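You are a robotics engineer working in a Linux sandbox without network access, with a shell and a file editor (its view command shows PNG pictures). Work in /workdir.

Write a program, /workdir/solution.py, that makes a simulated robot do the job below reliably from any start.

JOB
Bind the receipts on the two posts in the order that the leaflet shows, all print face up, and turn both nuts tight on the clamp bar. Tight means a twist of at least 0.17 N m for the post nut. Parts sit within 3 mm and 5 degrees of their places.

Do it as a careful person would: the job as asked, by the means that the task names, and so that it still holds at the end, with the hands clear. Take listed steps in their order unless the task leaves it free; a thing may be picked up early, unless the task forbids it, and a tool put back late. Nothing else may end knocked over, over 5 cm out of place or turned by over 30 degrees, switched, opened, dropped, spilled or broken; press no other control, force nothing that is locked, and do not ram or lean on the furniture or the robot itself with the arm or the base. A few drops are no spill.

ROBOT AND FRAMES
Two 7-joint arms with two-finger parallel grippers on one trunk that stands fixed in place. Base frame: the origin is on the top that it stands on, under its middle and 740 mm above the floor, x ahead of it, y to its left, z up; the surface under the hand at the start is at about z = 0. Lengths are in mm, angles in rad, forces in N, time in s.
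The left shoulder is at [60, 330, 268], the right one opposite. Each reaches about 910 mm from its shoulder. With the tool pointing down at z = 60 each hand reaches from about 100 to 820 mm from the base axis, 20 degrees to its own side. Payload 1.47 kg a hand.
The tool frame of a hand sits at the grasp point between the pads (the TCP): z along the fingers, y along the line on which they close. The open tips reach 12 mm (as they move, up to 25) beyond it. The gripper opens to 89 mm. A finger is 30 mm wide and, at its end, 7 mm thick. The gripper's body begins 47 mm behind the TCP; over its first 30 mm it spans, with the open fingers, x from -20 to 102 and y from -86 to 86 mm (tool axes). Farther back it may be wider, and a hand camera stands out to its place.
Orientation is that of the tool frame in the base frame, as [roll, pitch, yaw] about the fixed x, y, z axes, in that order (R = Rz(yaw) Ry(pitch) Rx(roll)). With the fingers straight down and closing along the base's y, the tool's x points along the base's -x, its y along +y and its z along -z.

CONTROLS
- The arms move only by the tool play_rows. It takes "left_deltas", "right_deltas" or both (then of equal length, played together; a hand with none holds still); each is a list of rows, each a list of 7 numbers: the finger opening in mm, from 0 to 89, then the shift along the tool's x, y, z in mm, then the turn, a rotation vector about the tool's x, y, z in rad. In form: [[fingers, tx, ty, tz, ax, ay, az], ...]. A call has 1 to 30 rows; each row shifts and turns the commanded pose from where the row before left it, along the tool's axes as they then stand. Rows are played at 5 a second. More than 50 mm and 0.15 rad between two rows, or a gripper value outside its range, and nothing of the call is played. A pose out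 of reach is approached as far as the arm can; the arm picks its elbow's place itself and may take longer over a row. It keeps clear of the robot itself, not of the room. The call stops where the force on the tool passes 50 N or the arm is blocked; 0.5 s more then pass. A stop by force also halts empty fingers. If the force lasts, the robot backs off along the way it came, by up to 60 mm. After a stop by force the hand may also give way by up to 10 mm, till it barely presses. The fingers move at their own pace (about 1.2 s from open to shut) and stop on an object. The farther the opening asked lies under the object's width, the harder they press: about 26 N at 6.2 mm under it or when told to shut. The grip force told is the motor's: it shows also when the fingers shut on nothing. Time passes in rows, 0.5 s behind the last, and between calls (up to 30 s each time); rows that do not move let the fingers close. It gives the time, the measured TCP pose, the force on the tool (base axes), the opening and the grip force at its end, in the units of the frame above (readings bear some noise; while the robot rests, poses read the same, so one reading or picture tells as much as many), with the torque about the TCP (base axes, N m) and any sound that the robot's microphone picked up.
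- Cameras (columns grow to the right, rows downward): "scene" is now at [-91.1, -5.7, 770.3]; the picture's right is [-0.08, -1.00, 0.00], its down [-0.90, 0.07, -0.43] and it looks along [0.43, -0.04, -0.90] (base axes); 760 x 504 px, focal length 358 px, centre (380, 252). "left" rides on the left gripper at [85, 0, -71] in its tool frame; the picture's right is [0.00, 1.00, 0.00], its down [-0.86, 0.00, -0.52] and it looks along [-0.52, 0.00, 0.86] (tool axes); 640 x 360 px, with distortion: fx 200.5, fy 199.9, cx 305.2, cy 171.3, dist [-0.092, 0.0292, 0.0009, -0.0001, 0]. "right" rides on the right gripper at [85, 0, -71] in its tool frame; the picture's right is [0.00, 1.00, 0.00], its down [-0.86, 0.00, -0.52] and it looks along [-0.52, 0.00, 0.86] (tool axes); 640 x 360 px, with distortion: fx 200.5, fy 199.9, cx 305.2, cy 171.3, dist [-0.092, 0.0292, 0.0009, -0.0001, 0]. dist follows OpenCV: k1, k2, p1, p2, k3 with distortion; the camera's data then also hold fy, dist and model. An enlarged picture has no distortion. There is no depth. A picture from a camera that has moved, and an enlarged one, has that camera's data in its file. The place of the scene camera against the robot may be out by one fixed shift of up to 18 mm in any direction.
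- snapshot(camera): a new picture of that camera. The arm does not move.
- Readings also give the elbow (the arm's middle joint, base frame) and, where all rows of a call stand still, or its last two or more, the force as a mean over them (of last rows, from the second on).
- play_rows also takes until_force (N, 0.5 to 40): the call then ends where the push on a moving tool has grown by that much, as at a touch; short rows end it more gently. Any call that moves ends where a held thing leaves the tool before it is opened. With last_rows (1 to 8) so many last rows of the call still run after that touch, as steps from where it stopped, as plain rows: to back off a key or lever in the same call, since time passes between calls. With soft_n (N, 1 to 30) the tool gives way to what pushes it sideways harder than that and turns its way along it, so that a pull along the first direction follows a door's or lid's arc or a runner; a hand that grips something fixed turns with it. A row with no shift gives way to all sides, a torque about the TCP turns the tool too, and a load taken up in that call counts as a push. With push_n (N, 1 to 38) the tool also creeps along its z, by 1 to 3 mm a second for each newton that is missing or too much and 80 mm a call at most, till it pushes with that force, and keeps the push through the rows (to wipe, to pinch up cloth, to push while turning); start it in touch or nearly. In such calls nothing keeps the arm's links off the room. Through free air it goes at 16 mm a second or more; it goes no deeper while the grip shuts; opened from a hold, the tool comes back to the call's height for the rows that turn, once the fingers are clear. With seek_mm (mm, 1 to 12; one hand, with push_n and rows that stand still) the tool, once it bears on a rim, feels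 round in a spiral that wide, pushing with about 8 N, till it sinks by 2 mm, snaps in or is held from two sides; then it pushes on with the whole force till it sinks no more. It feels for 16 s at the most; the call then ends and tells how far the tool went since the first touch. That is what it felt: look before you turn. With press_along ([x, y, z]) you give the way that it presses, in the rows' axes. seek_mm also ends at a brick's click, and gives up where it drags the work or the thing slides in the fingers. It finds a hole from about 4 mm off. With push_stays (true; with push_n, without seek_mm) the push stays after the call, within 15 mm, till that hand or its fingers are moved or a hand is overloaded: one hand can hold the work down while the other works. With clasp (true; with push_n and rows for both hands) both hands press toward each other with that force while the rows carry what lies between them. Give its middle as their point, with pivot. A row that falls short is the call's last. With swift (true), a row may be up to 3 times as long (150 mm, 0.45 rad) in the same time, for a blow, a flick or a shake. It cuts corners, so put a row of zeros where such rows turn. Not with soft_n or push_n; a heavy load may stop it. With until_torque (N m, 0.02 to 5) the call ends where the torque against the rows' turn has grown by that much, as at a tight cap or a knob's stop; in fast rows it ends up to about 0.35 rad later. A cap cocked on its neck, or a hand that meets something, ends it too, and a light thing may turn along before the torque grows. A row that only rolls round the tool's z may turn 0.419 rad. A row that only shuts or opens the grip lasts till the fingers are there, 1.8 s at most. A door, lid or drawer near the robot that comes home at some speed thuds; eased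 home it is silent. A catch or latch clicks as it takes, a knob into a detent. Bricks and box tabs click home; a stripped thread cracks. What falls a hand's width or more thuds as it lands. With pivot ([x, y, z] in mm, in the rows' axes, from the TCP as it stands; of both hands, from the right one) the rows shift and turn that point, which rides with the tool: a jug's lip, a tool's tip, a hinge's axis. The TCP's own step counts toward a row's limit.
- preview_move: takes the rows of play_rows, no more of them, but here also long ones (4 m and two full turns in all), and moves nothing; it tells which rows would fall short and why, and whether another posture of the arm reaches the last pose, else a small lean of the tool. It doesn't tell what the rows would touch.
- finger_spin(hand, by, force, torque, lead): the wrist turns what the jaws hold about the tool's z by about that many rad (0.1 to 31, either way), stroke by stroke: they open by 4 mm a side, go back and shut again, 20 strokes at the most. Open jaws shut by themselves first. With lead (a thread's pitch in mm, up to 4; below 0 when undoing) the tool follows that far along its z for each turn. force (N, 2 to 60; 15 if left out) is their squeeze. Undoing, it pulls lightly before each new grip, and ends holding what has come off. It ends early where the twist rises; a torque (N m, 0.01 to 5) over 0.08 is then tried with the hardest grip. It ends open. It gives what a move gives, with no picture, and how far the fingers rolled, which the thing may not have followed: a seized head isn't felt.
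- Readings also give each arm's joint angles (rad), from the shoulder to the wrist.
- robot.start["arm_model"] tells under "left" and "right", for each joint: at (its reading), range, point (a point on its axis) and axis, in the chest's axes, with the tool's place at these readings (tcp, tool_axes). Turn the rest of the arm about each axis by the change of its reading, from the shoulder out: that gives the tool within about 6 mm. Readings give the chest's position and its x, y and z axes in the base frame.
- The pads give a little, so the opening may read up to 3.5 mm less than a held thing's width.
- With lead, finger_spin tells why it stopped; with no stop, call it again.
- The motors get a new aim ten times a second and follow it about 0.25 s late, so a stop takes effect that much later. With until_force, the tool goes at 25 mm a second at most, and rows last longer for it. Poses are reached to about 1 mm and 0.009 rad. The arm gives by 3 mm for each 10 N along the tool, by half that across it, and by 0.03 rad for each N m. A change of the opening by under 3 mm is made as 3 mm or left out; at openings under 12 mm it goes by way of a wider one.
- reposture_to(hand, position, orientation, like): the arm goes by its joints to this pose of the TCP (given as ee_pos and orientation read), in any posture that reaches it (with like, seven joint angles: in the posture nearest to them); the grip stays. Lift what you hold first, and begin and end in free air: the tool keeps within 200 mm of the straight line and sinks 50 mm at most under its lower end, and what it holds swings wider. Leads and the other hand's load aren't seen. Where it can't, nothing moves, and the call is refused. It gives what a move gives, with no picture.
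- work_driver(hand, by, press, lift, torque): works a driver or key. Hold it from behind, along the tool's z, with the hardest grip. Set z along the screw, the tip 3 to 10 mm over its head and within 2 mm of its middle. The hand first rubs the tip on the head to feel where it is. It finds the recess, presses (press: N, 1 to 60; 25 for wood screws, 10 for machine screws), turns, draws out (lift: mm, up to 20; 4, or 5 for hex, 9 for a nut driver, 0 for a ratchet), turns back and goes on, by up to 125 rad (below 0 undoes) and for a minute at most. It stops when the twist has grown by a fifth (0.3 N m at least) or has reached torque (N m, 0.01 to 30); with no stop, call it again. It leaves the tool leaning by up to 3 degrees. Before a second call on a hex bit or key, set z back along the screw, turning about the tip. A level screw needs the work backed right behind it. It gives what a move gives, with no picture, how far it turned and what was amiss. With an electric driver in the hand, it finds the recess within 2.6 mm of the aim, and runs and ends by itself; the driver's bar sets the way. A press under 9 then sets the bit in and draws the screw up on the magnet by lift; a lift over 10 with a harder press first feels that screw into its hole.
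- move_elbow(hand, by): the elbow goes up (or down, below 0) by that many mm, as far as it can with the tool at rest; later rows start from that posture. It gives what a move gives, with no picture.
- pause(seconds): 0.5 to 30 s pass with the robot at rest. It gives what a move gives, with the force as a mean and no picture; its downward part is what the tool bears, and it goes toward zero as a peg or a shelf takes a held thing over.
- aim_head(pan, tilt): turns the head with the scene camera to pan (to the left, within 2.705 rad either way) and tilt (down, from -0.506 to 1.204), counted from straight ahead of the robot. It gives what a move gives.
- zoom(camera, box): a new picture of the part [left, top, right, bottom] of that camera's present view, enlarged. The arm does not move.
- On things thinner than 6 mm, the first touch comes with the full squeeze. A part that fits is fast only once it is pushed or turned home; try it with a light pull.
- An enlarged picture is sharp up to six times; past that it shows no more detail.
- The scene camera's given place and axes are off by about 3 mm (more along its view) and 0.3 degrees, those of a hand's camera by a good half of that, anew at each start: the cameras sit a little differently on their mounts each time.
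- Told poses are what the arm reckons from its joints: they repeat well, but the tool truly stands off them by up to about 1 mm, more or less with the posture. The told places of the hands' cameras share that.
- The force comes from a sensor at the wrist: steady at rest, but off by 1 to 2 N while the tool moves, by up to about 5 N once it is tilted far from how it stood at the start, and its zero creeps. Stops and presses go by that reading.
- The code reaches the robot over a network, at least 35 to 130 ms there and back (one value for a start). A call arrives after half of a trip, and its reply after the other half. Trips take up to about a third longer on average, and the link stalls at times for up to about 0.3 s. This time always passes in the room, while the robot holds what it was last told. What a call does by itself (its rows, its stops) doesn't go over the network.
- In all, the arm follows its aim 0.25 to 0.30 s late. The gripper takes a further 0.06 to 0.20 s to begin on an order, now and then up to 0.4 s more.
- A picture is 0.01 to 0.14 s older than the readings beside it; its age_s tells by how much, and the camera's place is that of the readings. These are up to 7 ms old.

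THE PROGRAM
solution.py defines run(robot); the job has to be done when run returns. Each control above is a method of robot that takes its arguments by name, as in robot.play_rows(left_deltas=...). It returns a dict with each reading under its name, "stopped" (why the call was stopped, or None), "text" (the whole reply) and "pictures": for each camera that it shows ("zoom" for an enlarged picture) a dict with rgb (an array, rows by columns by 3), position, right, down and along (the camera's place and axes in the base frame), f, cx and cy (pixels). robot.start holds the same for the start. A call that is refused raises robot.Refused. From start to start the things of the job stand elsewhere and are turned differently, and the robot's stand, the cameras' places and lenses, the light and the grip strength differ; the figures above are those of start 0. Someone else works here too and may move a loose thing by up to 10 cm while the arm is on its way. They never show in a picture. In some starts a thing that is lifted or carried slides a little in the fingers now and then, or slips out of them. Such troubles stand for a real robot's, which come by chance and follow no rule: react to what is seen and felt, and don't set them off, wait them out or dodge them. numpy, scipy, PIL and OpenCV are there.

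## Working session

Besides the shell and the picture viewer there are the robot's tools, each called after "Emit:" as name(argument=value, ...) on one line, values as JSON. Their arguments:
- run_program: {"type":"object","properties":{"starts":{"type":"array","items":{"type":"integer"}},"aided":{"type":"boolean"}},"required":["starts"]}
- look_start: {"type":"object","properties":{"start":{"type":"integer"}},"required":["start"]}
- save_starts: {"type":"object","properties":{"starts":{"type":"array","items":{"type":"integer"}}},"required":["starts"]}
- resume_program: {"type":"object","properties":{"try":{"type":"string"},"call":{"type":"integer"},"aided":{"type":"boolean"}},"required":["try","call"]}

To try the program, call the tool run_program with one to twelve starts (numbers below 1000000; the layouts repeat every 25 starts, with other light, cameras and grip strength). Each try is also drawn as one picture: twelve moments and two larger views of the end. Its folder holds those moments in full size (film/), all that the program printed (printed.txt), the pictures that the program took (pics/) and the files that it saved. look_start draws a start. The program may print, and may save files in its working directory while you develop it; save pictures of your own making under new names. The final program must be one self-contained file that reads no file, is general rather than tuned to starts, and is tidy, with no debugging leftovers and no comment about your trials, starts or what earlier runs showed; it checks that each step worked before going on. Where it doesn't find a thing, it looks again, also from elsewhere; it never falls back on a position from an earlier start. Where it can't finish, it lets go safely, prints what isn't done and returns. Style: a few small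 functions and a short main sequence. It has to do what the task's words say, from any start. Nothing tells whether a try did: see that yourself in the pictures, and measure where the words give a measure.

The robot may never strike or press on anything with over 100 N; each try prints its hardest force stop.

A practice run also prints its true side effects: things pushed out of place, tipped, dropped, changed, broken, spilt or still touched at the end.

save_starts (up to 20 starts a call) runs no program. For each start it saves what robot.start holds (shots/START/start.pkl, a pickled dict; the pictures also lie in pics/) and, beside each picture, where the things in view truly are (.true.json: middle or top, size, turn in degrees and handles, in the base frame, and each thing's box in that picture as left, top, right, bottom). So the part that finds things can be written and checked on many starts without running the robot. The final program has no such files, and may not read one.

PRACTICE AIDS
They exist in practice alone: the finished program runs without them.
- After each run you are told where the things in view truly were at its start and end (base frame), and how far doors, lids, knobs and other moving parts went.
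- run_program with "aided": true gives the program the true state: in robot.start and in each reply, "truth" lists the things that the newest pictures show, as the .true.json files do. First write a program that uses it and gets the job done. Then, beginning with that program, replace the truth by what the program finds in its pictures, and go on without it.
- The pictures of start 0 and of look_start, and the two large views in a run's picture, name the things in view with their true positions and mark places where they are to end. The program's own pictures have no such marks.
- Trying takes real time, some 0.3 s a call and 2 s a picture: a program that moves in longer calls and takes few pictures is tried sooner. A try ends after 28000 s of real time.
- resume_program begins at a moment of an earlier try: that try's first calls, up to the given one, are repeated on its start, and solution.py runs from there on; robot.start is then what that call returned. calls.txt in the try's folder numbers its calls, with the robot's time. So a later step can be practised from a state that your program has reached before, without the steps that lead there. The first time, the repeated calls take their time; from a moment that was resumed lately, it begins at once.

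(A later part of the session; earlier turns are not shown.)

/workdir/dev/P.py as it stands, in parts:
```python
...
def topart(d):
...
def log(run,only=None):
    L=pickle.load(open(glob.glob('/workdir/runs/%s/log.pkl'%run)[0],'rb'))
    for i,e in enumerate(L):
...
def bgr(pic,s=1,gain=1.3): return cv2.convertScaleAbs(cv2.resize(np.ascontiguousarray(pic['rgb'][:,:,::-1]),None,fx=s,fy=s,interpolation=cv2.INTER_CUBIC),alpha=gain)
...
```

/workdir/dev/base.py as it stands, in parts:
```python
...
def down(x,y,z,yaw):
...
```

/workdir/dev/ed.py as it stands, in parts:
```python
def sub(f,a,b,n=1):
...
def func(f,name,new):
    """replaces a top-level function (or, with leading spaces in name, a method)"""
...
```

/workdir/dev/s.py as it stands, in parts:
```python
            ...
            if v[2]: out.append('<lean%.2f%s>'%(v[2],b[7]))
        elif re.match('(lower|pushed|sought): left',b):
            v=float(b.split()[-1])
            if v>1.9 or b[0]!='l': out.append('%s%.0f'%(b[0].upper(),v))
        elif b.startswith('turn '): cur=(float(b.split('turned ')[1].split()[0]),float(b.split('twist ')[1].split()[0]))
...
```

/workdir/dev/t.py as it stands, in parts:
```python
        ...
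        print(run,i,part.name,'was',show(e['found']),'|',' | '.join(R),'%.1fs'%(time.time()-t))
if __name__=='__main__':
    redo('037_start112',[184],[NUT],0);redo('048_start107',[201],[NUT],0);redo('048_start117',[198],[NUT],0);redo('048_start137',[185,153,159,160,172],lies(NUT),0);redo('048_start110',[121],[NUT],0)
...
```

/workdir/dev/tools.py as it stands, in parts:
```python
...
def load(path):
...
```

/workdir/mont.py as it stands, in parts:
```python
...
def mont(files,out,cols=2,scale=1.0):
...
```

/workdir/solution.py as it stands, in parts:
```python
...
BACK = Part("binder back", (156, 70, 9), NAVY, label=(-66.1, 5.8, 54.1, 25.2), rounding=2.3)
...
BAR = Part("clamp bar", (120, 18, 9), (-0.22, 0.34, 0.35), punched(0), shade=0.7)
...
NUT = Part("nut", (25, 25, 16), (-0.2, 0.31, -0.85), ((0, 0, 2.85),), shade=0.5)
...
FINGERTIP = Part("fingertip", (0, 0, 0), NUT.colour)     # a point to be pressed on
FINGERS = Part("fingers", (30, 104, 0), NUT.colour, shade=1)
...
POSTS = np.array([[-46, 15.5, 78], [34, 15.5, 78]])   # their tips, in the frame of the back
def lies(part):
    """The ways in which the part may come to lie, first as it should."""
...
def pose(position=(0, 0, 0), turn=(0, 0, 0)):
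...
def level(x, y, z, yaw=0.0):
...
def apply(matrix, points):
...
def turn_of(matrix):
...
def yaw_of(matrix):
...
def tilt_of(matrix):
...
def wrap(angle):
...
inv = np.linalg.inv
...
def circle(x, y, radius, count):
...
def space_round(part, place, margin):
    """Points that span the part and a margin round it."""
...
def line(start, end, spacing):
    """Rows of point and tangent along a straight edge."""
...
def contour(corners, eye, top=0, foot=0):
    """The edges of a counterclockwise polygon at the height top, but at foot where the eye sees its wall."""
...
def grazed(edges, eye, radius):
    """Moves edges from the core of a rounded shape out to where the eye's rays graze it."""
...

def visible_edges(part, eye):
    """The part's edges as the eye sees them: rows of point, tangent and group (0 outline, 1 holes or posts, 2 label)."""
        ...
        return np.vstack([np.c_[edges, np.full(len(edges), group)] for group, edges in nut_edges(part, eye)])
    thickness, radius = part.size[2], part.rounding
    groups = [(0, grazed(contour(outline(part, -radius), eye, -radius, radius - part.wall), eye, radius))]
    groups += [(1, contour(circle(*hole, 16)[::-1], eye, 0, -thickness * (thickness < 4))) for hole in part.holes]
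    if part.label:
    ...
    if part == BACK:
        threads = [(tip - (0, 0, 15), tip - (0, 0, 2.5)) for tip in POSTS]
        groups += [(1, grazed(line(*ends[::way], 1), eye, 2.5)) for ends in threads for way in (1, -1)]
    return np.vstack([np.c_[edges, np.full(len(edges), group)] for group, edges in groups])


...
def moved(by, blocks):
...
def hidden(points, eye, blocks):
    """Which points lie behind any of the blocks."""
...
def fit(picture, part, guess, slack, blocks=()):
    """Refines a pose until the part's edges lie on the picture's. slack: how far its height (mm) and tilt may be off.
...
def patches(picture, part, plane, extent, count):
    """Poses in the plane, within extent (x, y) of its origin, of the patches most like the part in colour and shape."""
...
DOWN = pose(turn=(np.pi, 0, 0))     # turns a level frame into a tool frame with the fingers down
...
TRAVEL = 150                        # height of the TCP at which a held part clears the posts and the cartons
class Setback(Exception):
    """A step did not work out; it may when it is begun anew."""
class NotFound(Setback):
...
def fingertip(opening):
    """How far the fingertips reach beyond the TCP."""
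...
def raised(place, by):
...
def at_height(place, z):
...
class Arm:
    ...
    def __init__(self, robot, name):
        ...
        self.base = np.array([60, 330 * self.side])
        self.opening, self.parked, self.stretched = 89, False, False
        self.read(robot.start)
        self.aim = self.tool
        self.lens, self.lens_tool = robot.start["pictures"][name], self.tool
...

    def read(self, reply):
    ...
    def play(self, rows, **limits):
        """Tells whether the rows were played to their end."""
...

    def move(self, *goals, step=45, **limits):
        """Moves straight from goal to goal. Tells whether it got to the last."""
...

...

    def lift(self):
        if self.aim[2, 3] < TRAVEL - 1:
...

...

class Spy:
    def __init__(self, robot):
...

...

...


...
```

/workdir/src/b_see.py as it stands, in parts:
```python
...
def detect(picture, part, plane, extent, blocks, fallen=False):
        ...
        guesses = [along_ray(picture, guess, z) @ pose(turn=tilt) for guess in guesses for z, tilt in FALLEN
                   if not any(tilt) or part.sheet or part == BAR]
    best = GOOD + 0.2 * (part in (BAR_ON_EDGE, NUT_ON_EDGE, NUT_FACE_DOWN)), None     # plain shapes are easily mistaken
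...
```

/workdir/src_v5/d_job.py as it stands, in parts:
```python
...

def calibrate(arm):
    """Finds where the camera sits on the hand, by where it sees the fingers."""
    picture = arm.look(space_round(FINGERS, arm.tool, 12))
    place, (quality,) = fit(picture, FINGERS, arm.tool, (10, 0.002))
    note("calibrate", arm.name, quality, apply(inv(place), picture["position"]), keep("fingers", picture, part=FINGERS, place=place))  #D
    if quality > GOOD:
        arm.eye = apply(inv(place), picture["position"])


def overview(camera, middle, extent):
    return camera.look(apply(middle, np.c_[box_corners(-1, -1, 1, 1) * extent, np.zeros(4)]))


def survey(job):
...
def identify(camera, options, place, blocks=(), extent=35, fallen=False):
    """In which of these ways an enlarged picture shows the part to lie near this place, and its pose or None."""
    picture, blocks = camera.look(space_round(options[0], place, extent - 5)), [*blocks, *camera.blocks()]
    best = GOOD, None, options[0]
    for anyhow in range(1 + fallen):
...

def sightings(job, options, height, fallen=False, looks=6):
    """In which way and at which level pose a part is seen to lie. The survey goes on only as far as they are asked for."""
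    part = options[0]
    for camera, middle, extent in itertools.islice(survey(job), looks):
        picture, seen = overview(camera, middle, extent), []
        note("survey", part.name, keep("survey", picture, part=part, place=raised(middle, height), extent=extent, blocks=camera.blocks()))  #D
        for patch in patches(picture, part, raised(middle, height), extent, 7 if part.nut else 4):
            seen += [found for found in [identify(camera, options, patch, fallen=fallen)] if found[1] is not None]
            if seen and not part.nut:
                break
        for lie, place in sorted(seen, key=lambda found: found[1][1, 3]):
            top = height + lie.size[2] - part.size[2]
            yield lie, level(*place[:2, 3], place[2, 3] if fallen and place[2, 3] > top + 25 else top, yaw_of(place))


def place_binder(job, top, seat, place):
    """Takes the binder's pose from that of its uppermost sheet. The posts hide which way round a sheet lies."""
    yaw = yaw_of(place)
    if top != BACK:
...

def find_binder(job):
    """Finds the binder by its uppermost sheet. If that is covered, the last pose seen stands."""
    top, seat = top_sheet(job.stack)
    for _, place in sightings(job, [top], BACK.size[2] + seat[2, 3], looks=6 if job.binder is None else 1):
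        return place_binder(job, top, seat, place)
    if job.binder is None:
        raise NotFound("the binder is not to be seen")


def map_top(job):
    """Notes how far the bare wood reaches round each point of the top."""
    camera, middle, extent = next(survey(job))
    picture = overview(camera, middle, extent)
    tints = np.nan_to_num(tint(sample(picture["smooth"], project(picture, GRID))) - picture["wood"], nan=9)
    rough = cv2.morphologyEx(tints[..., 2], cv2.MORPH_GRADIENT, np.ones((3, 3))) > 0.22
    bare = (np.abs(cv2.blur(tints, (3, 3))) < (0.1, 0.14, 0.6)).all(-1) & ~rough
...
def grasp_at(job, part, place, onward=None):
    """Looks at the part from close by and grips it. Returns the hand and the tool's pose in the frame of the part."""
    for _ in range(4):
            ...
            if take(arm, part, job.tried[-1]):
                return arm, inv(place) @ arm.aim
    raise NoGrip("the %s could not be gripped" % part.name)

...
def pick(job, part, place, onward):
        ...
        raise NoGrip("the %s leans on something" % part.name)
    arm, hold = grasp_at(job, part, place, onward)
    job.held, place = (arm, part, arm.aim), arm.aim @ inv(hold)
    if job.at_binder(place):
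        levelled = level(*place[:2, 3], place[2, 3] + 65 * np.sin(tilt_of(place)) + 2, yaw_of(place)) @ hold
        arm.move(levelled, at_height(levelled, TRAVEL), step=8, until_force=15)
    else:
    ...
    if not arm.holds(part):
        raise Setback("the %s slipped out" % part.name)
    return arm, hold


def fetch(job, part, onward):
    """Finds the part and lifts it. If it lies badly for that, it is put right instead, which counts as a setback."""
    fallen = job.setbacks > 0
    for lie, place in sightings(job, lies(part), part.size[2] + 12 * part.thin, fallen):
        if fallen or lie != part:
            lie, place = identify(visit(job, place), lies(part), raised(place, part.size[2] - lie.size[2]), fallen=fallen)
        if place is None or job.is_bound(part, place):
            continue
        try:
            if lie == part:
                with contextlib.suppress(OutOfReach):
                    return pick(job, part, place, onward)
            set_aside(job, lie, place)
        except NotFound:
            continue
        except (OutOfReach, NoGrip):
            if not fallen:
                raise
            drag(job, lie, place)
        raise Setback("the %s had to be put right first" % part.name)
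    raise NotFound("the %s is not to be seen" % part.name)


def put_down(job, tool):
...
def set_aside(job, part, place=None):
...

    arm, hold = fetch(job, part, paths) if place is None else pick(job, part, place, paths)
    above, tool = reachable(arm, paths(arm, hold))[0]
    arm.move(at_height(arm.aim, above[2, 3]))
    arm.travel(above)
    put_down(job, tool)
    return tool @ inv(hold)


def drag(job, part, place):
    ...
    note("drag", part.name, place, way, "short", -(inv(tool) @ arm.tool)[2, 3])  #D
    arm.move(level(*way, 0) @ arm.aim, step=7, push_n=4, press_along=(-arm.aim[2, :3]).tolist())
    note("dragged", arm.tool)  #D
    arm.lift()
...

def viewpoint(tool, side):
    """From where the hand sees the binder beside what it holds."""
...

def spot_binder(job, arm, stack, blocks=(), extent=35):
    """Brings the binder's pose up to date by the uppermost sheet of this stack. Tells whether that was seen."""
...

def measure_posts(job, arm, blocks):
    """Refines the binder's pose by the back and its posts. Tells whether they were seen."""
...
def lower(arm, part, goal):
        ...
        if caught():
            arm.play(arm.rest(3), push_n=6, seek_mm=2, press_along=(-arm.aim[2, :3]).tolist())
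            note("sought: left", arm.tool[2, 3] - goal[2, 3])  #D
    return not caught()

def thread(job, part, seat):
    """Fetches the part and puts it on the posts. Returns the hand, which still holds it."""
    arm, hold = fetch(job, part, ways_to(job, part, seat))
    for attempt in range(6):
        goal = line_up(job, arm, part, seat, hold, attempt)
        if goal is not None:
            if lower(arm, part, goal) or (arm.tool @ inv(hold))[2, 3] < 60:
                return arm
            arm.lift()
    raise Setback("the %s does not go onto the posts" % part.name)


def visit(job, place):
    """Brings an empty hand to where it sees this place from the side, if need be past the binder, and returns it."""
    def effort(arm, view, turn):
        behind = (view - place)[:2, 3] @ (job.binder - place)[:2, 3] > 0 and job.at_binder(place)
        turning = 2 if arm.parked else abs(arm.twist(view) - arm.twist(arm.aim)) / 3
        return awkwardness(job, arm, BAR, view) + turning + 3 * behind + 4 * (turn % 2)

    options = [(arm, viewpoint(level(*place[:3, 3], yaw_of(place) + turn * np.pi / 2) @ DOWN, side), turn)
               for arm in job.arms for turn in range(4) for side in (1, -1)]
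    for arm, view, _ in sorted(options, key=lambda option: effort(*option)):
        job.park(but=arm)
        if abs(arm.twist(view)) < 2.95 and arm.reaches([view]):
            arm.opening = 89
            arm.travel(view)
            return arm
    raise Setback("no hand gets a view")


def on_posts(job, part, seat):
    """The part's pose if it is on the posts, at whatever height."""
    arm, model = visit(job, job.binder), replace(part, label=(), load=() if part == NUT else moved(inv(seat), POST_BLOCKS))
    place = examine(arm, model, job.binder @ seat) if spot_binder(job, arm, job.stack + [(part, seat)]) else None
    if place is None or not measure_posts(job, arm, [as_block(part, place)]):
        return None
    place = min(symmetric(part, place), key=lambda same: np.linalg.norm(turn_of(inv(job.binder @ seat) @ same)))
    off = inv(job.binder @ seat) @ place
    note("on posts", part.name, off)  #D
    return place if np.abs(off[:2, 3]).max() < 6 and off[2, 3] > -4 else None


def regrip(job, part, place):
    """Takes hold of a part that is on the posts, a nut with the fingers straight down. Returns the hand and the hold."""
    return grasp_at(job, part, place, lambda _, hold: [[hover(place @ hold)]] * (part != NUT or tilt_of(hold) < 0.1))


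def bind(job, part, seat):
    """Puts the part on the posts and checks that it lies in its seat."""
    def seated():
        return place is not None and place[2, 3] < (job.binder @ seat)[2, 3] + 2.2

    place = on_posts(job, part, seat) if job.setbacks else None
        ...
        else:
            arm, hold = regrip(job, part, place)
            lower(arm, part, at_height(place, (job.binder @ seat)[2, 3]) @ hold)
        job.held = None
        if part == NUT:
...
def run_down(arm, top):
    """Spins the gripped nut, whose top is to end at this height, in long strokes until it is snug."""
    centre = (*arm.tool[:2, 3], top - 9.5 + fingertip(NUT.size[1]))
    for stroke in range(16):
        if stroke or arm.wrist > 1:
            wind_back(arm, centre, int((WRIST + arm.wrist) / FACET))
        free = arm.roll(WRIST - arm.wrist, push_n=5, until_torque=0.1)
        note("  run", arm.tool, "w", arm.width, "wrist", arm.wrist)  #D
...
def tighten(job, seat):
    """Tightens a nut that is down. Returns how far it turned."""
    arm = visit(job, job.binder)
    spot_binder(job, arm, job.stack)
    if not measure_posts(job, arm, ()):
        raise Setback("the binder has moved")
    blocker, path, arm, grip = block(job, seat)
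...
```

View /workdir/view/a.png

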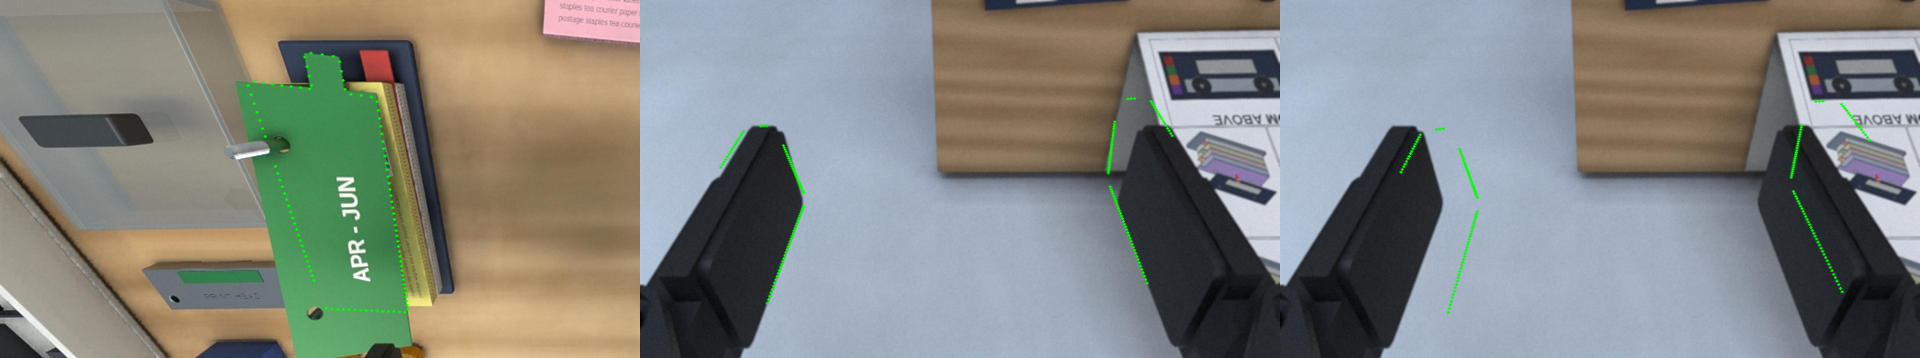

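```bash
cd /workdir; cat > dev/e.py <<'E'
from ed import *
sub('b','''                   if not any(tilt) or part.sheet or part == BAR]''','''                   if not (tilt[0] and not part.sheet or tilt[1] and part.nut)]''')
sub('b','''def visible_edges(part, eye):''','''def flanks(tip, eye, length, spacing):
    """The sides of the thread below a post's tip."""
    ends = tip - (0, 0, length), tip - (0, 0, 2.5)
    return np.vstack([grazed(line(*ends[::way], spacing), eye, 2.5) for way in (1, -1)])


def mark_edges(part, mark, eye):
    """The edges of a post's tip or of a hole."""
    if part == BACK:
        return np.vstack([contour(circle(*mark[:2], 1.5, 16), eye, mark[2], mark[2]), flanks(mark, eye, 7.5, 0.6)])
    return contour(circle(*mark[:2], 3.25, 32)[::-1], eye, 0, -part.size[2] * part.thin)


def visible_edges(part, eye):''')
sub('b','''        threads = [(tip - (0, 0, 15), tip - (0, 0, 2.5)) for tip in POSTS]
        groups += [(1, grazed(line(*ends[::way], 1), eye, 2.5)) for ends in threads for way in (1, -1)]
''','''        groups += [(1, flanks(tip, eye, 15, 1)) for tip in POSTS]
''')
sub('b','''    thickness, radius = part.size[2], part.rounding
''','''    radius = part.rounding
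''')
sub('b','''-thickness * (thickness < 4))) for hole''','''-part.size[2] * part.thin)) for hole''')
sub('c','''        self.opening, self.parked, self.stretched = 89, False, False
''','''        self.opening, self.parked, self.stretched = 89, False, False
        self.hold = None    # the tool's pose in the frame of what it holds
''')
sub('c','''    def lift(self):''','''    def carried(self):
        """The pose of what it holds."""
        return self.tool @ inv(self.hold)

    def lift(self):''')
func('d','calibrate','''
def calibrate(arm):
    """Finds where the camera sits on the hand by where it sees the fingers, if need be against another background."""
    for _ in range(2):
        picture = arm.look(space_round(FINGERS, arm.tool, 12))
        fits = [fit(picture, FINGERS, arm.tool @ level(*shift, 0), (10, 0.002)) for shift in circle(0, 0, 2.5, 6)]
        place, (quality,) = max(fits, key=lambda found: found[1])
        note("calibrate", arm.name, quality, apply(inv(place), picture["position"]), keep("fingers", picture, part=FINGERS, place=place))  #D
        if quality > 0.85:
            arm.eye = apply(inv(place), picture["position"])
            return
        arm.park()
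''')
sub('d','''    picture, blocks = camera.look(space_round(options[0], place, extent - 5)), [*blocks, *camera.blocks()]
''','''    heights = (0, 45) if fallen and not options[0].nut else (0,)
    picture = camera.look(np.vstack([space_round(options[0], raised(place, by), extent - 5) for by in heights]))
    blocks = [*blocks, *camera.blocks()]
''')
func('d','sightings','''
def sightings(job, options, height, fallen=False, looks=6):
    """In which way and at which level pose a part is seen to lie. The survey goes on only as far as they are asked for."""
    part = options[0]
    for look, (camera, middle, extent) in enumerate(itertools.islice(survey(job), looks)):
        picture, seen = overview(camera, middle, extent), []
        note("survey", part.name, keep("survey", picture, part=part, place=raised(middle, height), extent=extent, blocks=camera.blocks()))  #D
        shapes = options if part == BAR else [part]
        spots = [patches(picture, shape, raised(middle, height), extent, 7 if part.nut else 4) for shape in shapes]
        for patch in itertools.chain(*itertools.zip_longest(*spots)):
            if patch is not None and patch[0, 3] < 525:
                seen += [found for found in [identify(camera, options, patch, fallen=fallen)] if found[1] is not None]
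            if seen and not (part.nut or look):
                break
        for lie, place in seen:
            top = height + lie.size[2] - part.size[2]
            yield lie, level(*place[:2, 3], place[2, 3] if fallen and place[2, 3] > top + 25 else top, yaw_of(place))
''')
func('d','place_binder','''
def visit(job, place):
    """Brings an empty hand to where it sees this place from the side, if need be past the binder, and returns it."""
    def effort(arm, view, turn):
        behind = (view - place)[:2, 3] @ (job.binder - place)[:2, 3] > 0 and job.at_binder(place)
        turning = 2 if arm.parked else abs(arm.twist(view) - arm.twist(arm.aim)) / 3
        return awkwardness(job, arm, BAR, view) + turning + 3 * behind + 4 * (turn % 2)

    options = [(arm, viewpoint(level(*place[:3, 3], yaw_of(place) + turn * np.pi / 2) @ DOWN, side), turn)
               for arm in job.arms for turn in range(4) for side in (1, -1)]
    for arm, view, _ in sorted(options, key=lambda option: effort(*option)):
        job.park(but=arm)
        if abs(arm.twist(view)) < 2.95 and arm.reaches([view]):
            arm.opening = 89
            arm.travel(view)
            return arm
    raise NotFound("no hand gets a view")


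def viewpoint(tool, side):
    """From where the hand sees what lies under this pose, beside what it holds."""
    ahead = level(*tool[:2, 3], TRAVEL, yaw_of(tool))
    return ahead @ level(-30, 105 * side, 0) @ inv(ahead) @ at_height(tool, TRAVEL)


def binder_under(job, sheet, seat):
    """The binder's pose that follows from that of its uppermost sheet. The posts hide which way round a sheet lies."""
    yaw = yaw_of(job.binder) + wrap(2 * (yaw_of(sheet) - yaw_of(job.binder))) / 2
    return level(*sheet[:2, 3], BACK.size[2], yaw) @ level(-seat[0, 3], 0, 0)


def sight_binder(job, arm, guess, stack, blocks=(), extent=35):
    """Brings the binder's pose up to date, if it is seen near this guess with this stack, and tells whether it is.

    The uppermost sheet leads to it; the back and the posts are the proof.
    """
    top, seat = top_sheet(stack)
    sheet = examine(arm, top, guess @ seat, blocks, extent)
    guesses = [guess] + ([] if sheet is None else [binder_under(job, sheet, seat)])
    picture = arm.look(np.vstack([space_round(BACK, guesses[-1], 15), apply(guesses[-1], POSTS + (0, 0, 8))]))
    back, best = replace(BACK, load=tuple(as_block(*item) for item in stack)), GOOD
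    for place in guesses:
        for _ in range(2):
            place, shares = fit(picture, back, level(*place[:2, 3], BACK.size[2], yaw_of(place)), (1.5, 0.002), [*blocks, *arm.blocks()])
        if min(shares) > best:
            job.binder, best = place, min(shares)
    note("posts", np.array(shares), best, job.binder, keep("binder", picture, part=back, place=place, guess=guesses[-1], blocks=[*blocks, *arm.blocks()], tool=arm.tool))  #D
    return best > GOOD


def pinpoint(arm, part, place, blocks):
    """Corrects a pose by enlarged pictures of the two holes or post tips. Their spacing tells how far away they are."""
    marks, seen = POSTS if part == BACK else np.array(part.holes) * (1, 1, 0), []
    eye = apply(arm.tool, arm.eye)
    if part.nut or hidden(apply(place, marks), eye, [*blocks, *moved(place, part.load), *arm.blocks()]).any():
        note("pinpoint hidden")  #D
        return place
    for mark in marks:
        picture = arm.look(space_round(FINGERTIP, place @ level(*mark), 12))
        shift, clarity = best_shift(picture, place, mark_edges(part, mark, apply(inv(place), eye)))
        note("pinpoint", part.name, shift, clarity, keep("mark", picture, part=part, place=place, mark=mark, shift=shift))  #D
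        if clarity < 0.3:
            return place
        seen.append(apply(place, mark + shift) - eye)
    scale = np.linalg.norm(marks[1] - marks[0]) / np.linalg.norm(seen[1] - seen[0])
    left, right = apply(inv(place), eye + scale * np.array(seen))
    better = place @ level(*(left + right) / 2, np.arctan2(right[1] - left[1], right[0] - left[0])) @ level(*-marks.mean(0))
    note("pinpointed", part.name, "%.4f" % scale, inv(place) @ better)  #D
    return better if abs(scale - 1) < 0.03 else place
''')
# remove the old copies further down
import re
p='/workdir/src/d_job.py';s=open(p).read()
for name in('visit','viewpoint'):
    ms=list(re.finditer(r'^def %s\(.*\n(?:(?:[ ]+.*)?\n)*'%name,s,re.M));assert len(ms)==2
    s=s[:ms[1].start()]+s[ms[1].end():]
open(p,'w').write(s)
func('d','spot_binder','');func('d','measure_posts','')
func('d','find_binder','''
def find_binder(job):
    """Finds the binder by its uppermost sheet. If that is covered, the last pose seen stands."""
    top, seat = top_sheet(job.stack)
    for _, place in sightings(job, [top], BACK.size[2] + seat[2, 3], looks=6 if job.binder is None else 2):
        if top == BACK:
            job.binder = place
            return
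        guess = binder_under(job, place, seat)
        with contextlib.suppress(NotFound):
            if sight_binder(job, visit(job, guess), guess, job.stack):
                return
    if job.binder is None:
        raise NotFound("the binder is not to be seen")
''')
sub('d','''Returns the hand and the tool's pose in the frame of the part."""''','''Returns the hand."""''')
sub('d','''                return arm, inv(place) @ arm.aim
''','''                arm.hold = inv(place) @ arm.aim
                return arm
''')
sub('d','''    arm, hold = grasp_at(job, part, place, onward)
    job.held, place = (arm, part, arm.aim), arm.aim @ inv(hold)
''','''    arm = grasp_at(job, part, place, onward)
    job.held, place = (arm, part, arm.aim), arm.carried()
''')
sub('d','''yaw_of(place)) @ hold
        arm.move(levelled''','''yaw_of(place)) @ arm.hold
        arm.move(levelled''')
sub('d','''        raise Setback("the %s slipped out" % part.name)
    return arm, hold
''','''        raise Setback("the %s slipped out" % part.name)
    return arm
''')
func('d','fetch','''
def fetch(job, part, onward):
    """Finds the part and lifts it. If it lies badly for that, it is put right instead, which counts as a setback."""
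    fallen = job.setbacks > 0
    for lie, place in sightings(job, lies(part), part.size[2] + 12 * part.thin, fallen):
        try:
            if (fallen or lie != part) and not job.is_bound(part, place):
                lie, place = identify(visit(job, place), lies(part), raised(place, part.size[2] - lie.size[2]), fallen=fallen)
            if place is None or job.is_bound(part, place):
                continue
            if lie == part:
                with contextlib.suppress(OutOfReach):
                    return pick(job, part, place, onward)
            set_aside(job, lie, place)
        except NotFound:
            continue
        except (OutOfReach, NoGrip):
            if not fallen:
                raise
            drag(job, lie, place)
        raise Setback("the %s had to be put right first" % part.name)
    raise NotFound("the %s is not to be seen" % part.name)
''')
sub('d','''    arm, hold = fetch(job, part, paths) if place is None else pick(job, part, place, paths)
    above, tool = reachable(arm, paths(arm, hold))[0]
''','''    arm = fetch(job, part, paths) if place is None else pick(job, part, place, paths)
    above, tool = reachable(arm, paths(arm, arm.hold))[0]
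''')
sub('d','''    return tool @ inv(hold)
''','''    return tool @ inv(arm.hold)
''')
sub('d','''    arm.move(level(*way, 0) @ arm.aim, step=7, push_n=4, press_along=(-arm.aim[2, :3]).tolist())
''','''    arm.play(arm.rest(4), **arm.pressing(4))
    arm.move(level(*way, 0) @ arm.aim, step=6, **arm.pressing(4))
''')
sub('c','''    def move(self''','''    def pressing(self, force):
        """The limits with which it presses straight down."""
        return dict(push_n=force, press_along=(-self.aim[2, :3]).tolist())

    def move(self''')
func('d','in_hand','''
def check_hold(arm, part):
    """Measures how the part sits in the hand. Returns how far it has swung there."""
    guess = arm.carried()
    picture = arm.look(space_round(part, guess, 12))
    place, shares = fit(picture, part, guess, (3, 0.03) if part == NUT else (6, 0.15), arm.blocks())
    note("in hand", np.array(shares), inv(guess) @ place, keep("held", picture, part=part, place=place, guess=guess, blocks=arm.blocks(), tool=arm.tool))  #D
    if shares[0] < GOOD or not arm.holds(part):
        raise Setback("the %s is not in the hand as it should be" % part.name)
    arm.hold = inv(place) @ arm.tool
    return np.linalg.norm(turn_of(inv(guess) @ place))
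''')
func('d','line_up','''
def line_up(job, arm, part, seat, attempt):
    """Measures the posts and the held part, and brings its holes just over them. Returns the tool's goal, or None."""
    paths = reachable(arm, ways_to(job, part, seat)(arm, arm.hold))
    view, _, goal = paths[attempt % len(paths)]
    seat, expected = inv(job.binder) @ goal @ inv(arm.hold), job.binder
    arm.travel(view)
    check_hold(arm, part)
    if not sight_binder(job, arm, expected, job.stack, [as_block(part, arm.carried())]):
        arm.travel(raised(view, 110) @ pose((60, 0, 0)))
        sight_binder(job, arm, expected, job.stack, [as_block(part, arm.carried())], 130)
        return None
    if np.linalg.norm(apply(job.binder, POSTS) - apply(expected, POSTS), axis=1).max() > 45:
        return None
    job.binder = pinpoint(arm, replace(BACK, load=job.blocks()), job.binder, [as_block(part, arm.carried())])
    above = raised(job.binder @ seat @ arm.hold, POSTS[0, 2] + 14 + part.size[2] - seat[2, 3])
    arm.move(at_height(above, max(TRAVEL, above[2, 3])), above)
    check_hold(arm, part)
    arm.hold = inv(pinpoint(arm, part, arm.carried(), ())) @ arm.tool
    return job.binder @ seat @ arm.hold


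def engage(job, arm, part, goal):
    """Eases a thin sheet just onto the posts. Tells whether both went through, for one that does not swings the sheet."""
    depth = job.binder[2, 3] + POSTS[0, 2] - 6 + part.size[2] + (goal - goal @ inv(arm.hold))[2, 3]
    peek(arm, part, at_height(goal, depth + 8))  #D
    arm.sink(at_height(goal, depth))
    note("engage: left", arm.tool[2, 3] - depth)  #D
    if arm.tool[2, 3] > depth + 2:
        arm.move(at_height(arm.aim, depth), step=2, until_force=6)
        note("eased: left", arm.tool[2, 3] - depth)  #D
    return check_hold(arm, part) < 0.07 and arm.tool[2, 3] < depth + 3
''')
sub('d','''            arm.play(arm.rest(3), push_n=6, seek_mm=2, press_along=(-arm.aim[2, :3]).tolist())
''','''            arm.play(arm.rest(3), seek_mm=2, **arm.pressing(6))
''')
func('d','thread','''
def thread(job, part, seat):
    """Fetches the part and puts it on the posts. Returns the hand, which still holds it."""
    arm = fetch(job, part, ways_to(job, part, seat))
    for attempt in range(7):
        goal = line_up(job, arm, part, seat, attempt)
        if goal is not None and (not part.thin or attempt > 3 or engage(job, arm, part, goal)):
            if lower(arm, part, goal) or arm.carried()[2, 3] < 60:
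                return arm
        arm.lift()
    raise Setback("the %s does not go onto the posts" % part.name)
''')
func('d','on_posts','''
def threaded(part, seat):
    """The part as it looks with the posts through its holes."""
    return replace(part, label=(), load=() if part == NUT else moved(inv(seat), POST_BLOCKS))


def on_posts(job, part, seat):
    """The part's pose if it is on the posts, at whatever height."""
    arm = visit(job, job.binder)
    if not sight_binder(job, arm, job.binder, job.stack + [(part, seat)]):
        return None
    place = examine(arm, threaded(part, seat), job.binder @ seat)
    if place is None:
        return None
    place = min(symmetric(part, place), key=lambda same: np.linalg.norm(turn_of(inv(job.binder @ seat) @ same)))
    off = inv(job.binder @ seat) @ place
    note("on posts", part.name, off)  #D
    square = part == NUT or abs(yaw_of(off)) < 0.08
    return place if square and np.abs(off[:2, 3]).max() < 6 and off[2, 3] > -4 else None
''')
func('d','regrip','''
def regrip(job, part, place):
    """Takes hold of a part that is on the posts, a nut with the fingers straight down. Returns the hand."""
    return grasp_at(job, part, place, lambda _, hold: [] if part == NUT and tilt_of(hold) > 0.1 else [[hover(place @ hold)]])
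''')
sub('d','''(job.binder @ seat)[2, 3] + 2.2''','''(job.binder @ seat)[2, 3] + 3.3''')
sub('d','''            arm, hold = regrip(job, part, place)
            lower(arm, part, at_height(place, (job.binder @ seat)[2, 3]) @ hold)
''','''            arm = regrip(job, threaded(part, seat), place)
            lower(arm, part, at_height(place, (job.binder @ seat)[2, 3]) @ arm.hold)
''')
sub('d','''    centre = (*arm.tool[:2, 3], top - 9.5 + fingertip(NUT.size[1]))
    for stroke in range(16):
        if stroke or arm.wrist > 1:
            wind_back(arm, centre, int((WRIST + arm.wrist) / FACET))
''','''    for stroke in range(16):
        if stroke or arm.wrist > 1:
            wind_back(arm, (*arm.tool[:2, 3], top - 9.5 + fingertip(NUT.size[1])), int((WRIST + arm.wrist) / FACET))
''')
sub('d','''    arm = visit(job, job.binder)
    spot_binder(job, arm, job.stack)
    if not measure_posts(job, arm, ()):
        raise''','''    if not sight_binder(job, visit(job, job.binder), job.binder, job.stack):
        raise''')
sub('z','''class Spy:''','''def peek(arm, part, goal):
    arm.sink(goal)
    place = arm.carried()
    mark = max(np.array(part.holes) * (1, 1, 0), key=lambda m: apply(inv(arm.hold), m)[0])
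    keep("peek", arm.look(space_round(FINGERTIP, place @ level(*mark), 8)), part=part, place=place, mark=mark)


class Spy:''')
E
(cd dev && python e.py) && sed -i "s/elif re.match('(lower|pushed|sought): left',b):/elif re.match('(lower|pushed|sought|engage|eased): left',b):/; s/if v>1.9 or b\[0\]!='l': out/if v>1.9 or b[:2] not in('lo','en'): out/" dev/s.py && cat > dev/nonut.py <<'E'
class Enough(Exception):
    pass


plain_bind, whole_run = bind, run


def bind(job, part, seat):
    if part == NUT:
        raise Enough()
    plain_bind(job, part, seat)


def run(robot):
    with contextlib.suppress(Enough):
        whole_run(robot)
E
python build.py dev/nonut.py && python -m pyflakes solution.py 2>&1 | head; python - <<'E'
import json,glob,numpy as np
P=[t['centre'] for s in range(25) for t in json.load(open(sorted(glob.glob('/workdir/shots/%d/pics/*scene*.true.json'%s))[0]))['things'] if t['name'] in('receipt wad','tab divider','binder cover','clamp bar','post nut','binder back')]
print(np.min(P,0),np.max(P,0),sorted(p[0] for p in P)[-6:])
E
```

```text
1554 lines
python3.13: No module named pyflakes
[ -21. -613.    5.] [486. 291.  44.] [479.0, 481.0, 482.0, 483.0, 484.0, 486.0]
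```

Emit:
run_program(starts=[139,102])

```text
start 139: the program ran to its end; ended at 824 s after 832 calls; force stops 0; side effects: none; picture: runs/050_start139/film.png
truly, at the start (base frame, mm): binder back middle [234.0, -293.0, 44.0], turned 168.0 degrees; receipt wad middle [384.0, -5.0, 6.0], turned 94.0 degrees; tab divider middle [289.0, -472.0, 13.0], turned -105.0 degrees; receipt wad middle [239.0, 0.0, 6.0], turned -91.0 degrees; tab divider middle [454.0, -516.0, 13.0], turned -105.0 degrees; receipt wad middle [474.0, -54.0, 6.0], turned -95.0 degrees; tab divider middle [207.0, -450.0, 13.0], turned -105.0 degrees; receipt wad middle [1.0, -139.0, 6.0], turned -72.0 degrees; tab divider middle [372.0, -494.0, 13.0], turned -105.0 degrees; binder cover middle [262.0, 2.0, 14.0], turned 47.0 degrees; clamp bar middle [378.0, -185.0, 5.0], turned -114.0 degrees; post nut middle [353.0, -315.0, 8.0], turned -2.0 degrees; post nut middle [263.0, -203.0, 8.0], turned -30.0 degrees; divider rest middle [333.0, -477.0, 6.0], turned -105.0 degrees; leaflet middle [628.0, -286.0, 133.0], turned -89.0 degrees; cover rest middle [475.0, -240.0, 6.0], turned -90.0 degrees
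truly, at the end (base frame, mm): binder back middle [373.0, 121.0, 44.0], turned -1.0 degrees; receipt wad middle [368.0, 121.0, 15.0], turned -2.0 degrees; tab divider middle [375.0, 121.0, 22.0], turned -1.0 degrees; receipt wad middle [367.0, 121.0, 29.0], turned -2.0 degrees; tab divider middle [374.0, 121.0, 35.0], turned -2.0 degrees; receipt wad middle [368.0, 121.0, 42.0], turned -2.0 degrees; tab divider middle [375.0, 121.0, 49.0], turned -2.0 degrees; receipt wad middle [366.0, 121.0, 56.0], turned -2.0 degrees; tab divider middle [373.0, 121.0, 62.0], turned -2.0 degrees; binder cover middle [367.0, 122.0, 65.0], turned -1.0 degrees; clamp bar middle [367.0, 137.0, 71.0], turned 178.0 degrees; post nut middle [353.0, -315.0, 8.0], turned -2.0 degrees; post nut middle [263.0, -203.0, 8.0], turned -30.0 degrees; thumb nut middle [230.0, 135.0, 8.0], turned -90.0 degrees; rubber band carton middle [532.0, 90.0, 13.0], turned -93.0 degrees; thumb nut middle [230.0, 195.0, 8.0], turned -90.0 degrees
Setback: no hand reaches the blue wad
Setback: the blue wad had to be put right first
end: robot time 824, calls 832, cpu 89

start 102: the program ran to its end; ended at 618 s after 557 calls; force stops 0; side effects: none; picture: runs/050_start102/film.png
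truly, at the start (base frame, mm): binder back middle [305.0, -153.0, 44.0], turned -82.0 degrees; receipt wad middle [364.0, 18.0, 6.0], turned -95.0 degrees; tab divider middle [273.0, -384.0, 13.0], turned -93.0 degrees; receipt wad middle [117.0, 149.0, 6.0], turned -175.0 degrees; tab divider middle [442.0, -393.0, 13.0], turned -93.0 degrees; receipt wad middle [458.0, 101.0, 6.0], turned -86.0 degrees; tab divider middle [188.0, -380.0, 13.0], turned -93.0 degrees; receipt wad middle [279.0, 28.0, 6.0], turned -98.0 degrees; tab divider middle [358.0, -388.0, 13.0], turned -93.0 degrees; binder cover middle [303.0, 16.0, 14.0], turned -82.0 degrees; clamp bar middle [93.0, -146.0, 5.0], turned -149.0 degrees; post nut middle [214.0, -111.0, 8.0], turned -170.0 degrees; post nut middle [171.0, 21.0, 8.0], turned -59.0 degrees; divider rest middle [316.0, -379.0, 6.0], turned -93.0 degrees; cover rest middle [475.0, -140.0, 6.0], turned -90.0 degrees; leaflet middle [629.0, -140.0, 133.0], turned -90.0 degrees
truly, at the end (base frame, mm): binder back middle [305.0, -153.0, 44.0], turned -82.0 degrees; receipt wad middle [304.0, -147.0, 15.0], turned -82.0 degrees; tab divider middle [305.0, -154.0, 22.0], turned -82.0 degrees; receipt wad middle [304.0, -147.0, 29.0], turned -82.0 degrees; tab divider middle [305.0, -154.0, 35.0], turned -82.0 degrees; receipt wad middle [305.0, -147.0, 42.0], turned -81.0 degrees; tab divider middle [305.0, -155.0, 49.0], turned -82.0 degrees; receipt wad middle [304.0, -148.0, 56.0], turned -82.0 degrees; tab divider middle [305.0, -154.0, 62.0], turned -82.0 degrees; binder cover middle [304.0, -147.0, 65.0], turned -82.0 degrees; clamp bar middle [319.0, -145.0, 71.0], turned 98.0 degrees; post nut middle [214.0, -111.0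, 8.0], turned -170.0 degrees; post nut middle [171.0, 21.0, 8.0], turned -59.0 degrees; divider rest middle [316.0, -379.0, 6.0], turned -93.0 degrees; cover rest middle [475.0, -140.0, 6.0], turned -90.0 degrees; thumb nut middle [230.0, 235.0, 8.0], turned -90.0 degrees
Setback: the orange divider slipped out
end: robot time 618, calls 557, cpu 96
```

```bash
cd /workdir; python dev/s.py '050_*' | cut -c1-400; grep -h -e pinpointed -e 'pinpoint hidden' runs/050_*/notes.txt | cut -c6- | sed 's/pinpointed //' | awk '{printf "%s | ", $0} NR%2==0{print ""}'; grep -h ' pinpoint [a-gi-z]' runs/050_*/notes.txt | awk '{print $(NF-1)}' | sort | tr '\n' ' '
```

```text
050_start102 <lean0.25l> |cov |whi |red L41 P41 S-3 |yel L47 P47 S-0 |gre |pin <lean0.45r> |ora 
   Setback: the orange divider slipped out  (after #293)
   <lean0.45r> |ora L14 P-0 |blu L20 P20 S0 |pur L2 P2 S-3 <lean0.25l> |cov |cla 
   end: robot time 618, calls 557, cpu 96
050_start139 |bin(MISS#21 s-2.0 w70) <lean0.25r> |cov |whi L76 P75 S-3 |red E5 E4 L42 P42 S-1 |yel L46 P43 S-2 |gre E6 E4 E5 E3 L29 P29 S-1 |pin <lean0.25r> |ora |blu(MISS#406 s9.6 w65) [!#425 reach] |blu(MISS#425 s69.9 w65) [!#428 reach] [!#473 reach] |blu(MISS#473 s70.3 w65) [!#476 reach] 
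   Setback: no hand reaches the blue wad  (after #476)
   <lean0.25r> 
   Setback: the blue wad had to be put right first  (after #596)
   [!#599 reach] |blu |pur E6 E6 E6 E3 <lean0.25r> |cov |cla L3 P3 S-2 
   end: robot time 824, calls 832, cpu 89
#57 binder back 0.9913 [0.3 0.2 1.2 y0.1 t0.0] | #61 white wad 0.9983 [0.2 -0.0 0.1 y-0.1 t0.0] | 
#100 binder back 0.9939 [-0.0 -0.5 0.8 y-0.3 t0.0] | #104 red divider 0.9913 [0.5 0.2 0.7 y-0.0 t0.0] | 
#149 binder back 1.0070 [0.2 0.2 -0.9 y-0.0 t0.0] | #151 pinpoint hidden | 
#190 binder back 0.9368 [5.1 4.8 8.3 y-0.6 t0.0] | #194 green divider 0.9820 [0.8 -0.2 1.6 y-0.1 t0.0] | 
#240 binder back 0.9937 [0.7 2.1 0.8 y1.0 t0.0] | #244 pink wad 1.0009 [0.0 0.1 -0.1 y-0.1 t0.0] | 
#342 binder back 0.9983 [0.1 -0.5 0.3 y-0.1 t0.0] | #346 orange divider 1.0000 [-0.2 0.0 0.0 y-0.1 t0.0] | 
#387 binder back 0.9963 [0.4 1.8 0.5 y1.1 t0.0] | #391 blue wad 0.9974 [0.3 -0.0 0.2 y-0.1 t0.0] | 
#431 binder back 0.9956 [-0.0 0.2 0.6 y-0.0 t0.0] | #435 purple divider 0.9862 [0.4 -0.0 1.2 y-0.0 t0.0] | 
#485 binder back 0.9820 [-0.2 -1.3 2.8 y-0.0 t0.0] | #489 cover 0.9862 [0.0 -0.2 1.6 y-0.0 t0.0] | 
#539 binder back 0.9913 [0.1 -0.7 1.2 y-0.1 t0.0] | #541 pinpoint hidden | 
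#82 binder back 0.9915 [-0.3 -2.2 1.1 y-2.1 t0.0] | #86 white wad 1.0018 [-0.1 0.1 -0.1 y-0.1 t0.0] | 
#122 binder back 0.9818 [-0.3 -2.5 2.4 y-2.6 t0.0] | #126 red divider 0.9922 [0.4 0.1 0.7 y-0.0 t0.0] | 
#142 binder back 0.9954 [0.0 1.4 0.6 y1.2 t0.0] | #146 red divider 0.9922 [0.5 0.2 0.6 y0.0 t0.0] | 
#188 binder back 0.9974 [0.1 -0.3 0.3 y0.3 t0.0] | #192 yellow wad 0.9983 [-0.2 -0.1 0.1 y-0.0 t0.0] | 
#232 binder back 0.9852 [-0.3 -2.4 2.0 y-2.6 t0.0] | #236 green divider 0.9845 [0.6 -0.2 1.3 y-0.1 t0.0] | 
#252 binder back 0.9832 [-0.6 -4.3 2.2 y-4.5 t0.0] | #256 green divider 0.9896 [0.2 -0.0 0.9 y0.0 t0.0] | 
#272 binder back 0.9902 [0.3 1.4 1.2 y1.3 t0.0] | #276 green divider 0.9820 [1.1 -0.2 1.4 y-0.1 t0.0] | 
#317 binder back 0.9974 [0.1 -0.3 0.3 y0.2 t0.0] | #321 pink wad 0.9974 [-0.3 -0.1 0.2 y-0.1 t0.0] | 
#366 binder back 0.9991 [0.1 -0.5 0.1 y0.1 t0.0] | #370 orange divider 0.9930 [-0.1 -0.0 0.7 y-0.0 t0.0] | 
#639 binder back 0.9982 [-0.1 -0.4 0.2 y0.2 t0.0] | #641 pinpoint hidden | 
#680 binder back 0.9930 [-0.3 -2.2 0.9 y-2.4 t0.0] | #684 purple divider 0.9888 [0.2 -0.0 1.0 y-0.0 t0.0] | 
#700 binder back 0.9911 [-0.6 -2.1 1.2 y-2.7 t0.0] | #704 purple divider 0.9870 [0.3 -0.0 1.1 y-0.0 t0.0] | 
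#720 binder back 0.9955 [0.6 1.6 0.6 y0.8 t0.0] | #724 purple divider 0.9888 [0.2 0.0 0.9 y0.0 t0.0] | 
#764 binder back 1.0009 [-0.1 -0.3 -0.1 y-0.0 t0.0] | #768 cover 0.9870 [-0.2 -0.2 1.4 y-0.0 t0.0] | 
#810 binder back 0.9956 [0.1 -0.4 0.6 y-0.1 t0.0] | #814 clamp bar 1.0017 [-0.0 0.1 -0.2 y0.3 t0.0] | 
0.48 0.49 0.51 0.52 0.54 0.55 0.56 0.56 0.56 0.57 0.57 0.58 0.58 0.58 0.59 0.59 0.59 0.60 0.60 0.60 0.60 0.60 0.61 0.62 0.62 0.66 0.66 0.67 0.67 0.68 0.68 0.68 0.69 0.69 0.69 0.71 0.71 0.71 0.72 0.73 0.73 0.73 0.73 0.73 0.74 0.74 0.74 0.74 0.74 0.74 0.74 0.74 0.75 0.75 0.75 0.75 0.75 0.75 0.75 0.76 0.76 0.76 0.76 0.77 0.77 0.78 0.78 0.78 0.78 0.79 0.80 0.82 0.83 0.83 0.83 0.83 0.83 0.83 0.83 0.84 0.84 0.84 0.84 0.84 0.85 0.85 0.85 0.86 0.87 0.87 0.87 0.88 0.89 0.89 
```

```bash
cd /workdir; cat > dev/t_mark.py <<'E'
from P import *
def marks(run,back=True):
    L=pickle.load(open('/workdir/runs/%s/log.pkl'%run,'rb'));out=[]
    for i,e in enumerate(L):
        if e['tag']=='mark' and (e['part']['name']=='binder back')==back:
            e['part']=topart(e['part']);e['picture']=develop(e['picture'],e['picture']['wood']);out.append((i,e))
    return out
def tile(i,e,shift,text='',R=9,size=150):
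    pic,place,mark=e['picture'],e['place'],e['mark'];c=project(pic,apply(place,mark));k=pic['f']/np.linalg.norm(apply(place,mark)-pic['position']);s=size/(2*R*k)
    M=np.array([[s,0,size/2-s*c[0]],[0,s,size/2-s*c[1]]]);im=cv2.warpAffine(bgr(pic,1,1.2),M,(size,size),flags=cv2.INTER_AREA)
    E=mark_edges(e['part'],mark,apply(inv(place),pic['position']))
    for u in project(pic,apply(place,E[::2,:3]+shift))@M[:,:2].T+M[:,2]: cv2.circle(im,tuple(int(v*16) for v in u),10,(0,0,255),-1,cv2.LINE_AA,4)
    cv2.putText(im,'%d %s'%(i,text),(2,12),0,.4,(0,255,255),1);return im
if __name__=='__main__':
    ims=[]
    for run in sys.argv[1:]:
        for i,e in marks(run):
            sh,q=best_shift(e['picture'],e['place'],mark_edges(e['part'],e['mark'],apply(inv(e['place']),e['picture']['position'])))
            ims.append(tile(i,e,sh,'%.2f'%q))
    mont(ims,'view/a.png',10)
E
python dev/t_mark.py 050_start139 050_start102
```

```text
(no output)
```

View /workdir/view/a.png

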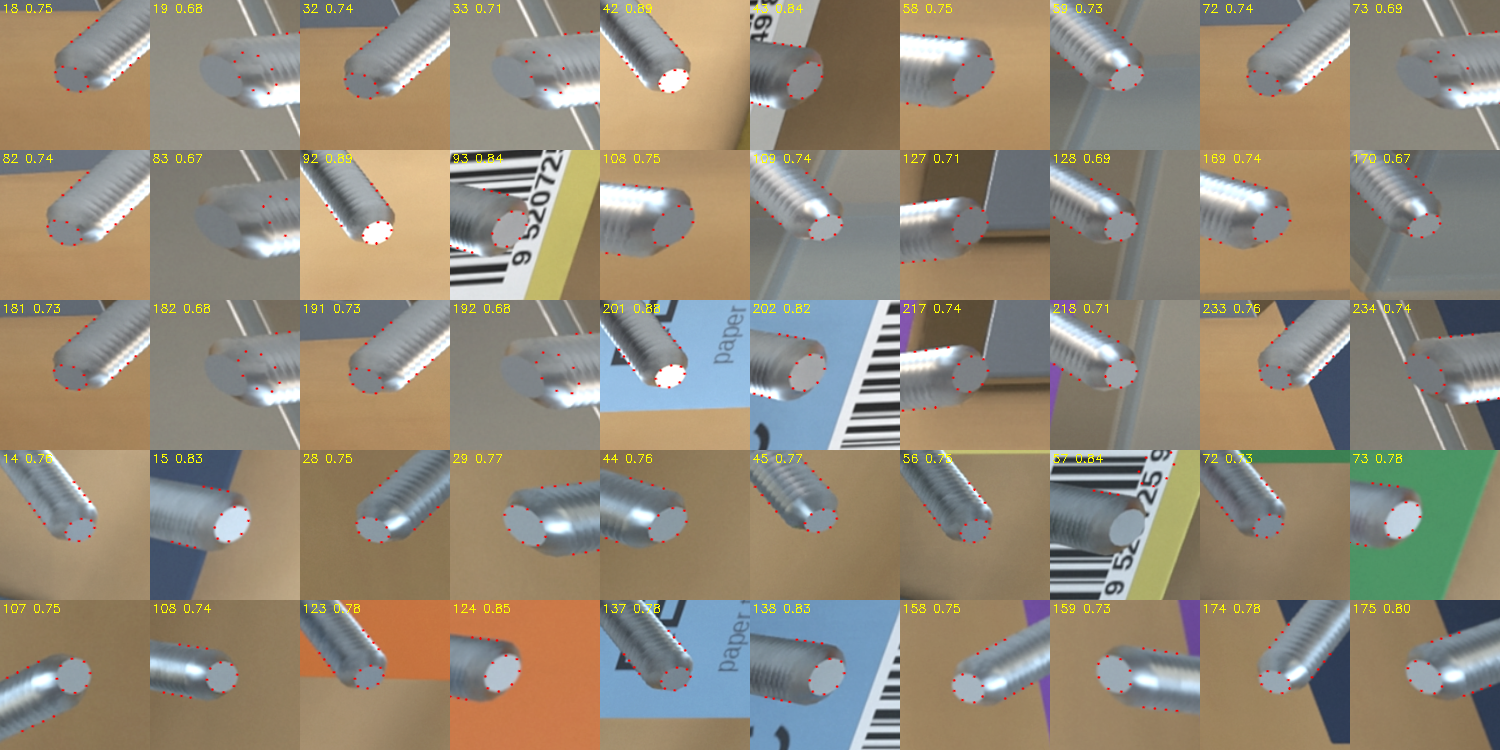

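```bash
cd /workdir; cat > dev/t2.py <<'E'
from t_mark import *
ims=[]
for run in ['050_start102']:
    for i,e in marks(run,False)[:20]:
        ims.append(tile(i,e,e['shift'],e['part'].name[:6],6))
for run in ['050_start139','050_start102']:
    L=pickle.load(open('/workdir/runs/%s/log.pkl'%run,'rb'))
    for i,e in enumerate(L):
        if e['tag']=='peek':
            e['part']=topart(e['part']);e['picture']=develop(e['picture'],e['picture']['wood'])
            im=tile(i,e,np.zeros(3),e['part'].name[:6],6);pic,place,mark=e['picture'],e['place'],e['mark']
            c=project(pic,apply(place,mark));k=pic['f']/np.linalg.norm(apply(place,mark)-pic['position']);s=150/(12*k)
            for u in (project(pic,apply(place,np.c_[circle(*mark[:2],1.5,12),np.full(12,-2-e['part'].size[2])]))-c)*s+75: cv2.circle(im,tuple(int(v*16) for v in u),12,(255,255,0),-1,cv2.LINE_AA,4)
            ims.append(im)
mont(ims,'view/a.png',10)
E
python dev/t2.py
```

```text
(no output)
```

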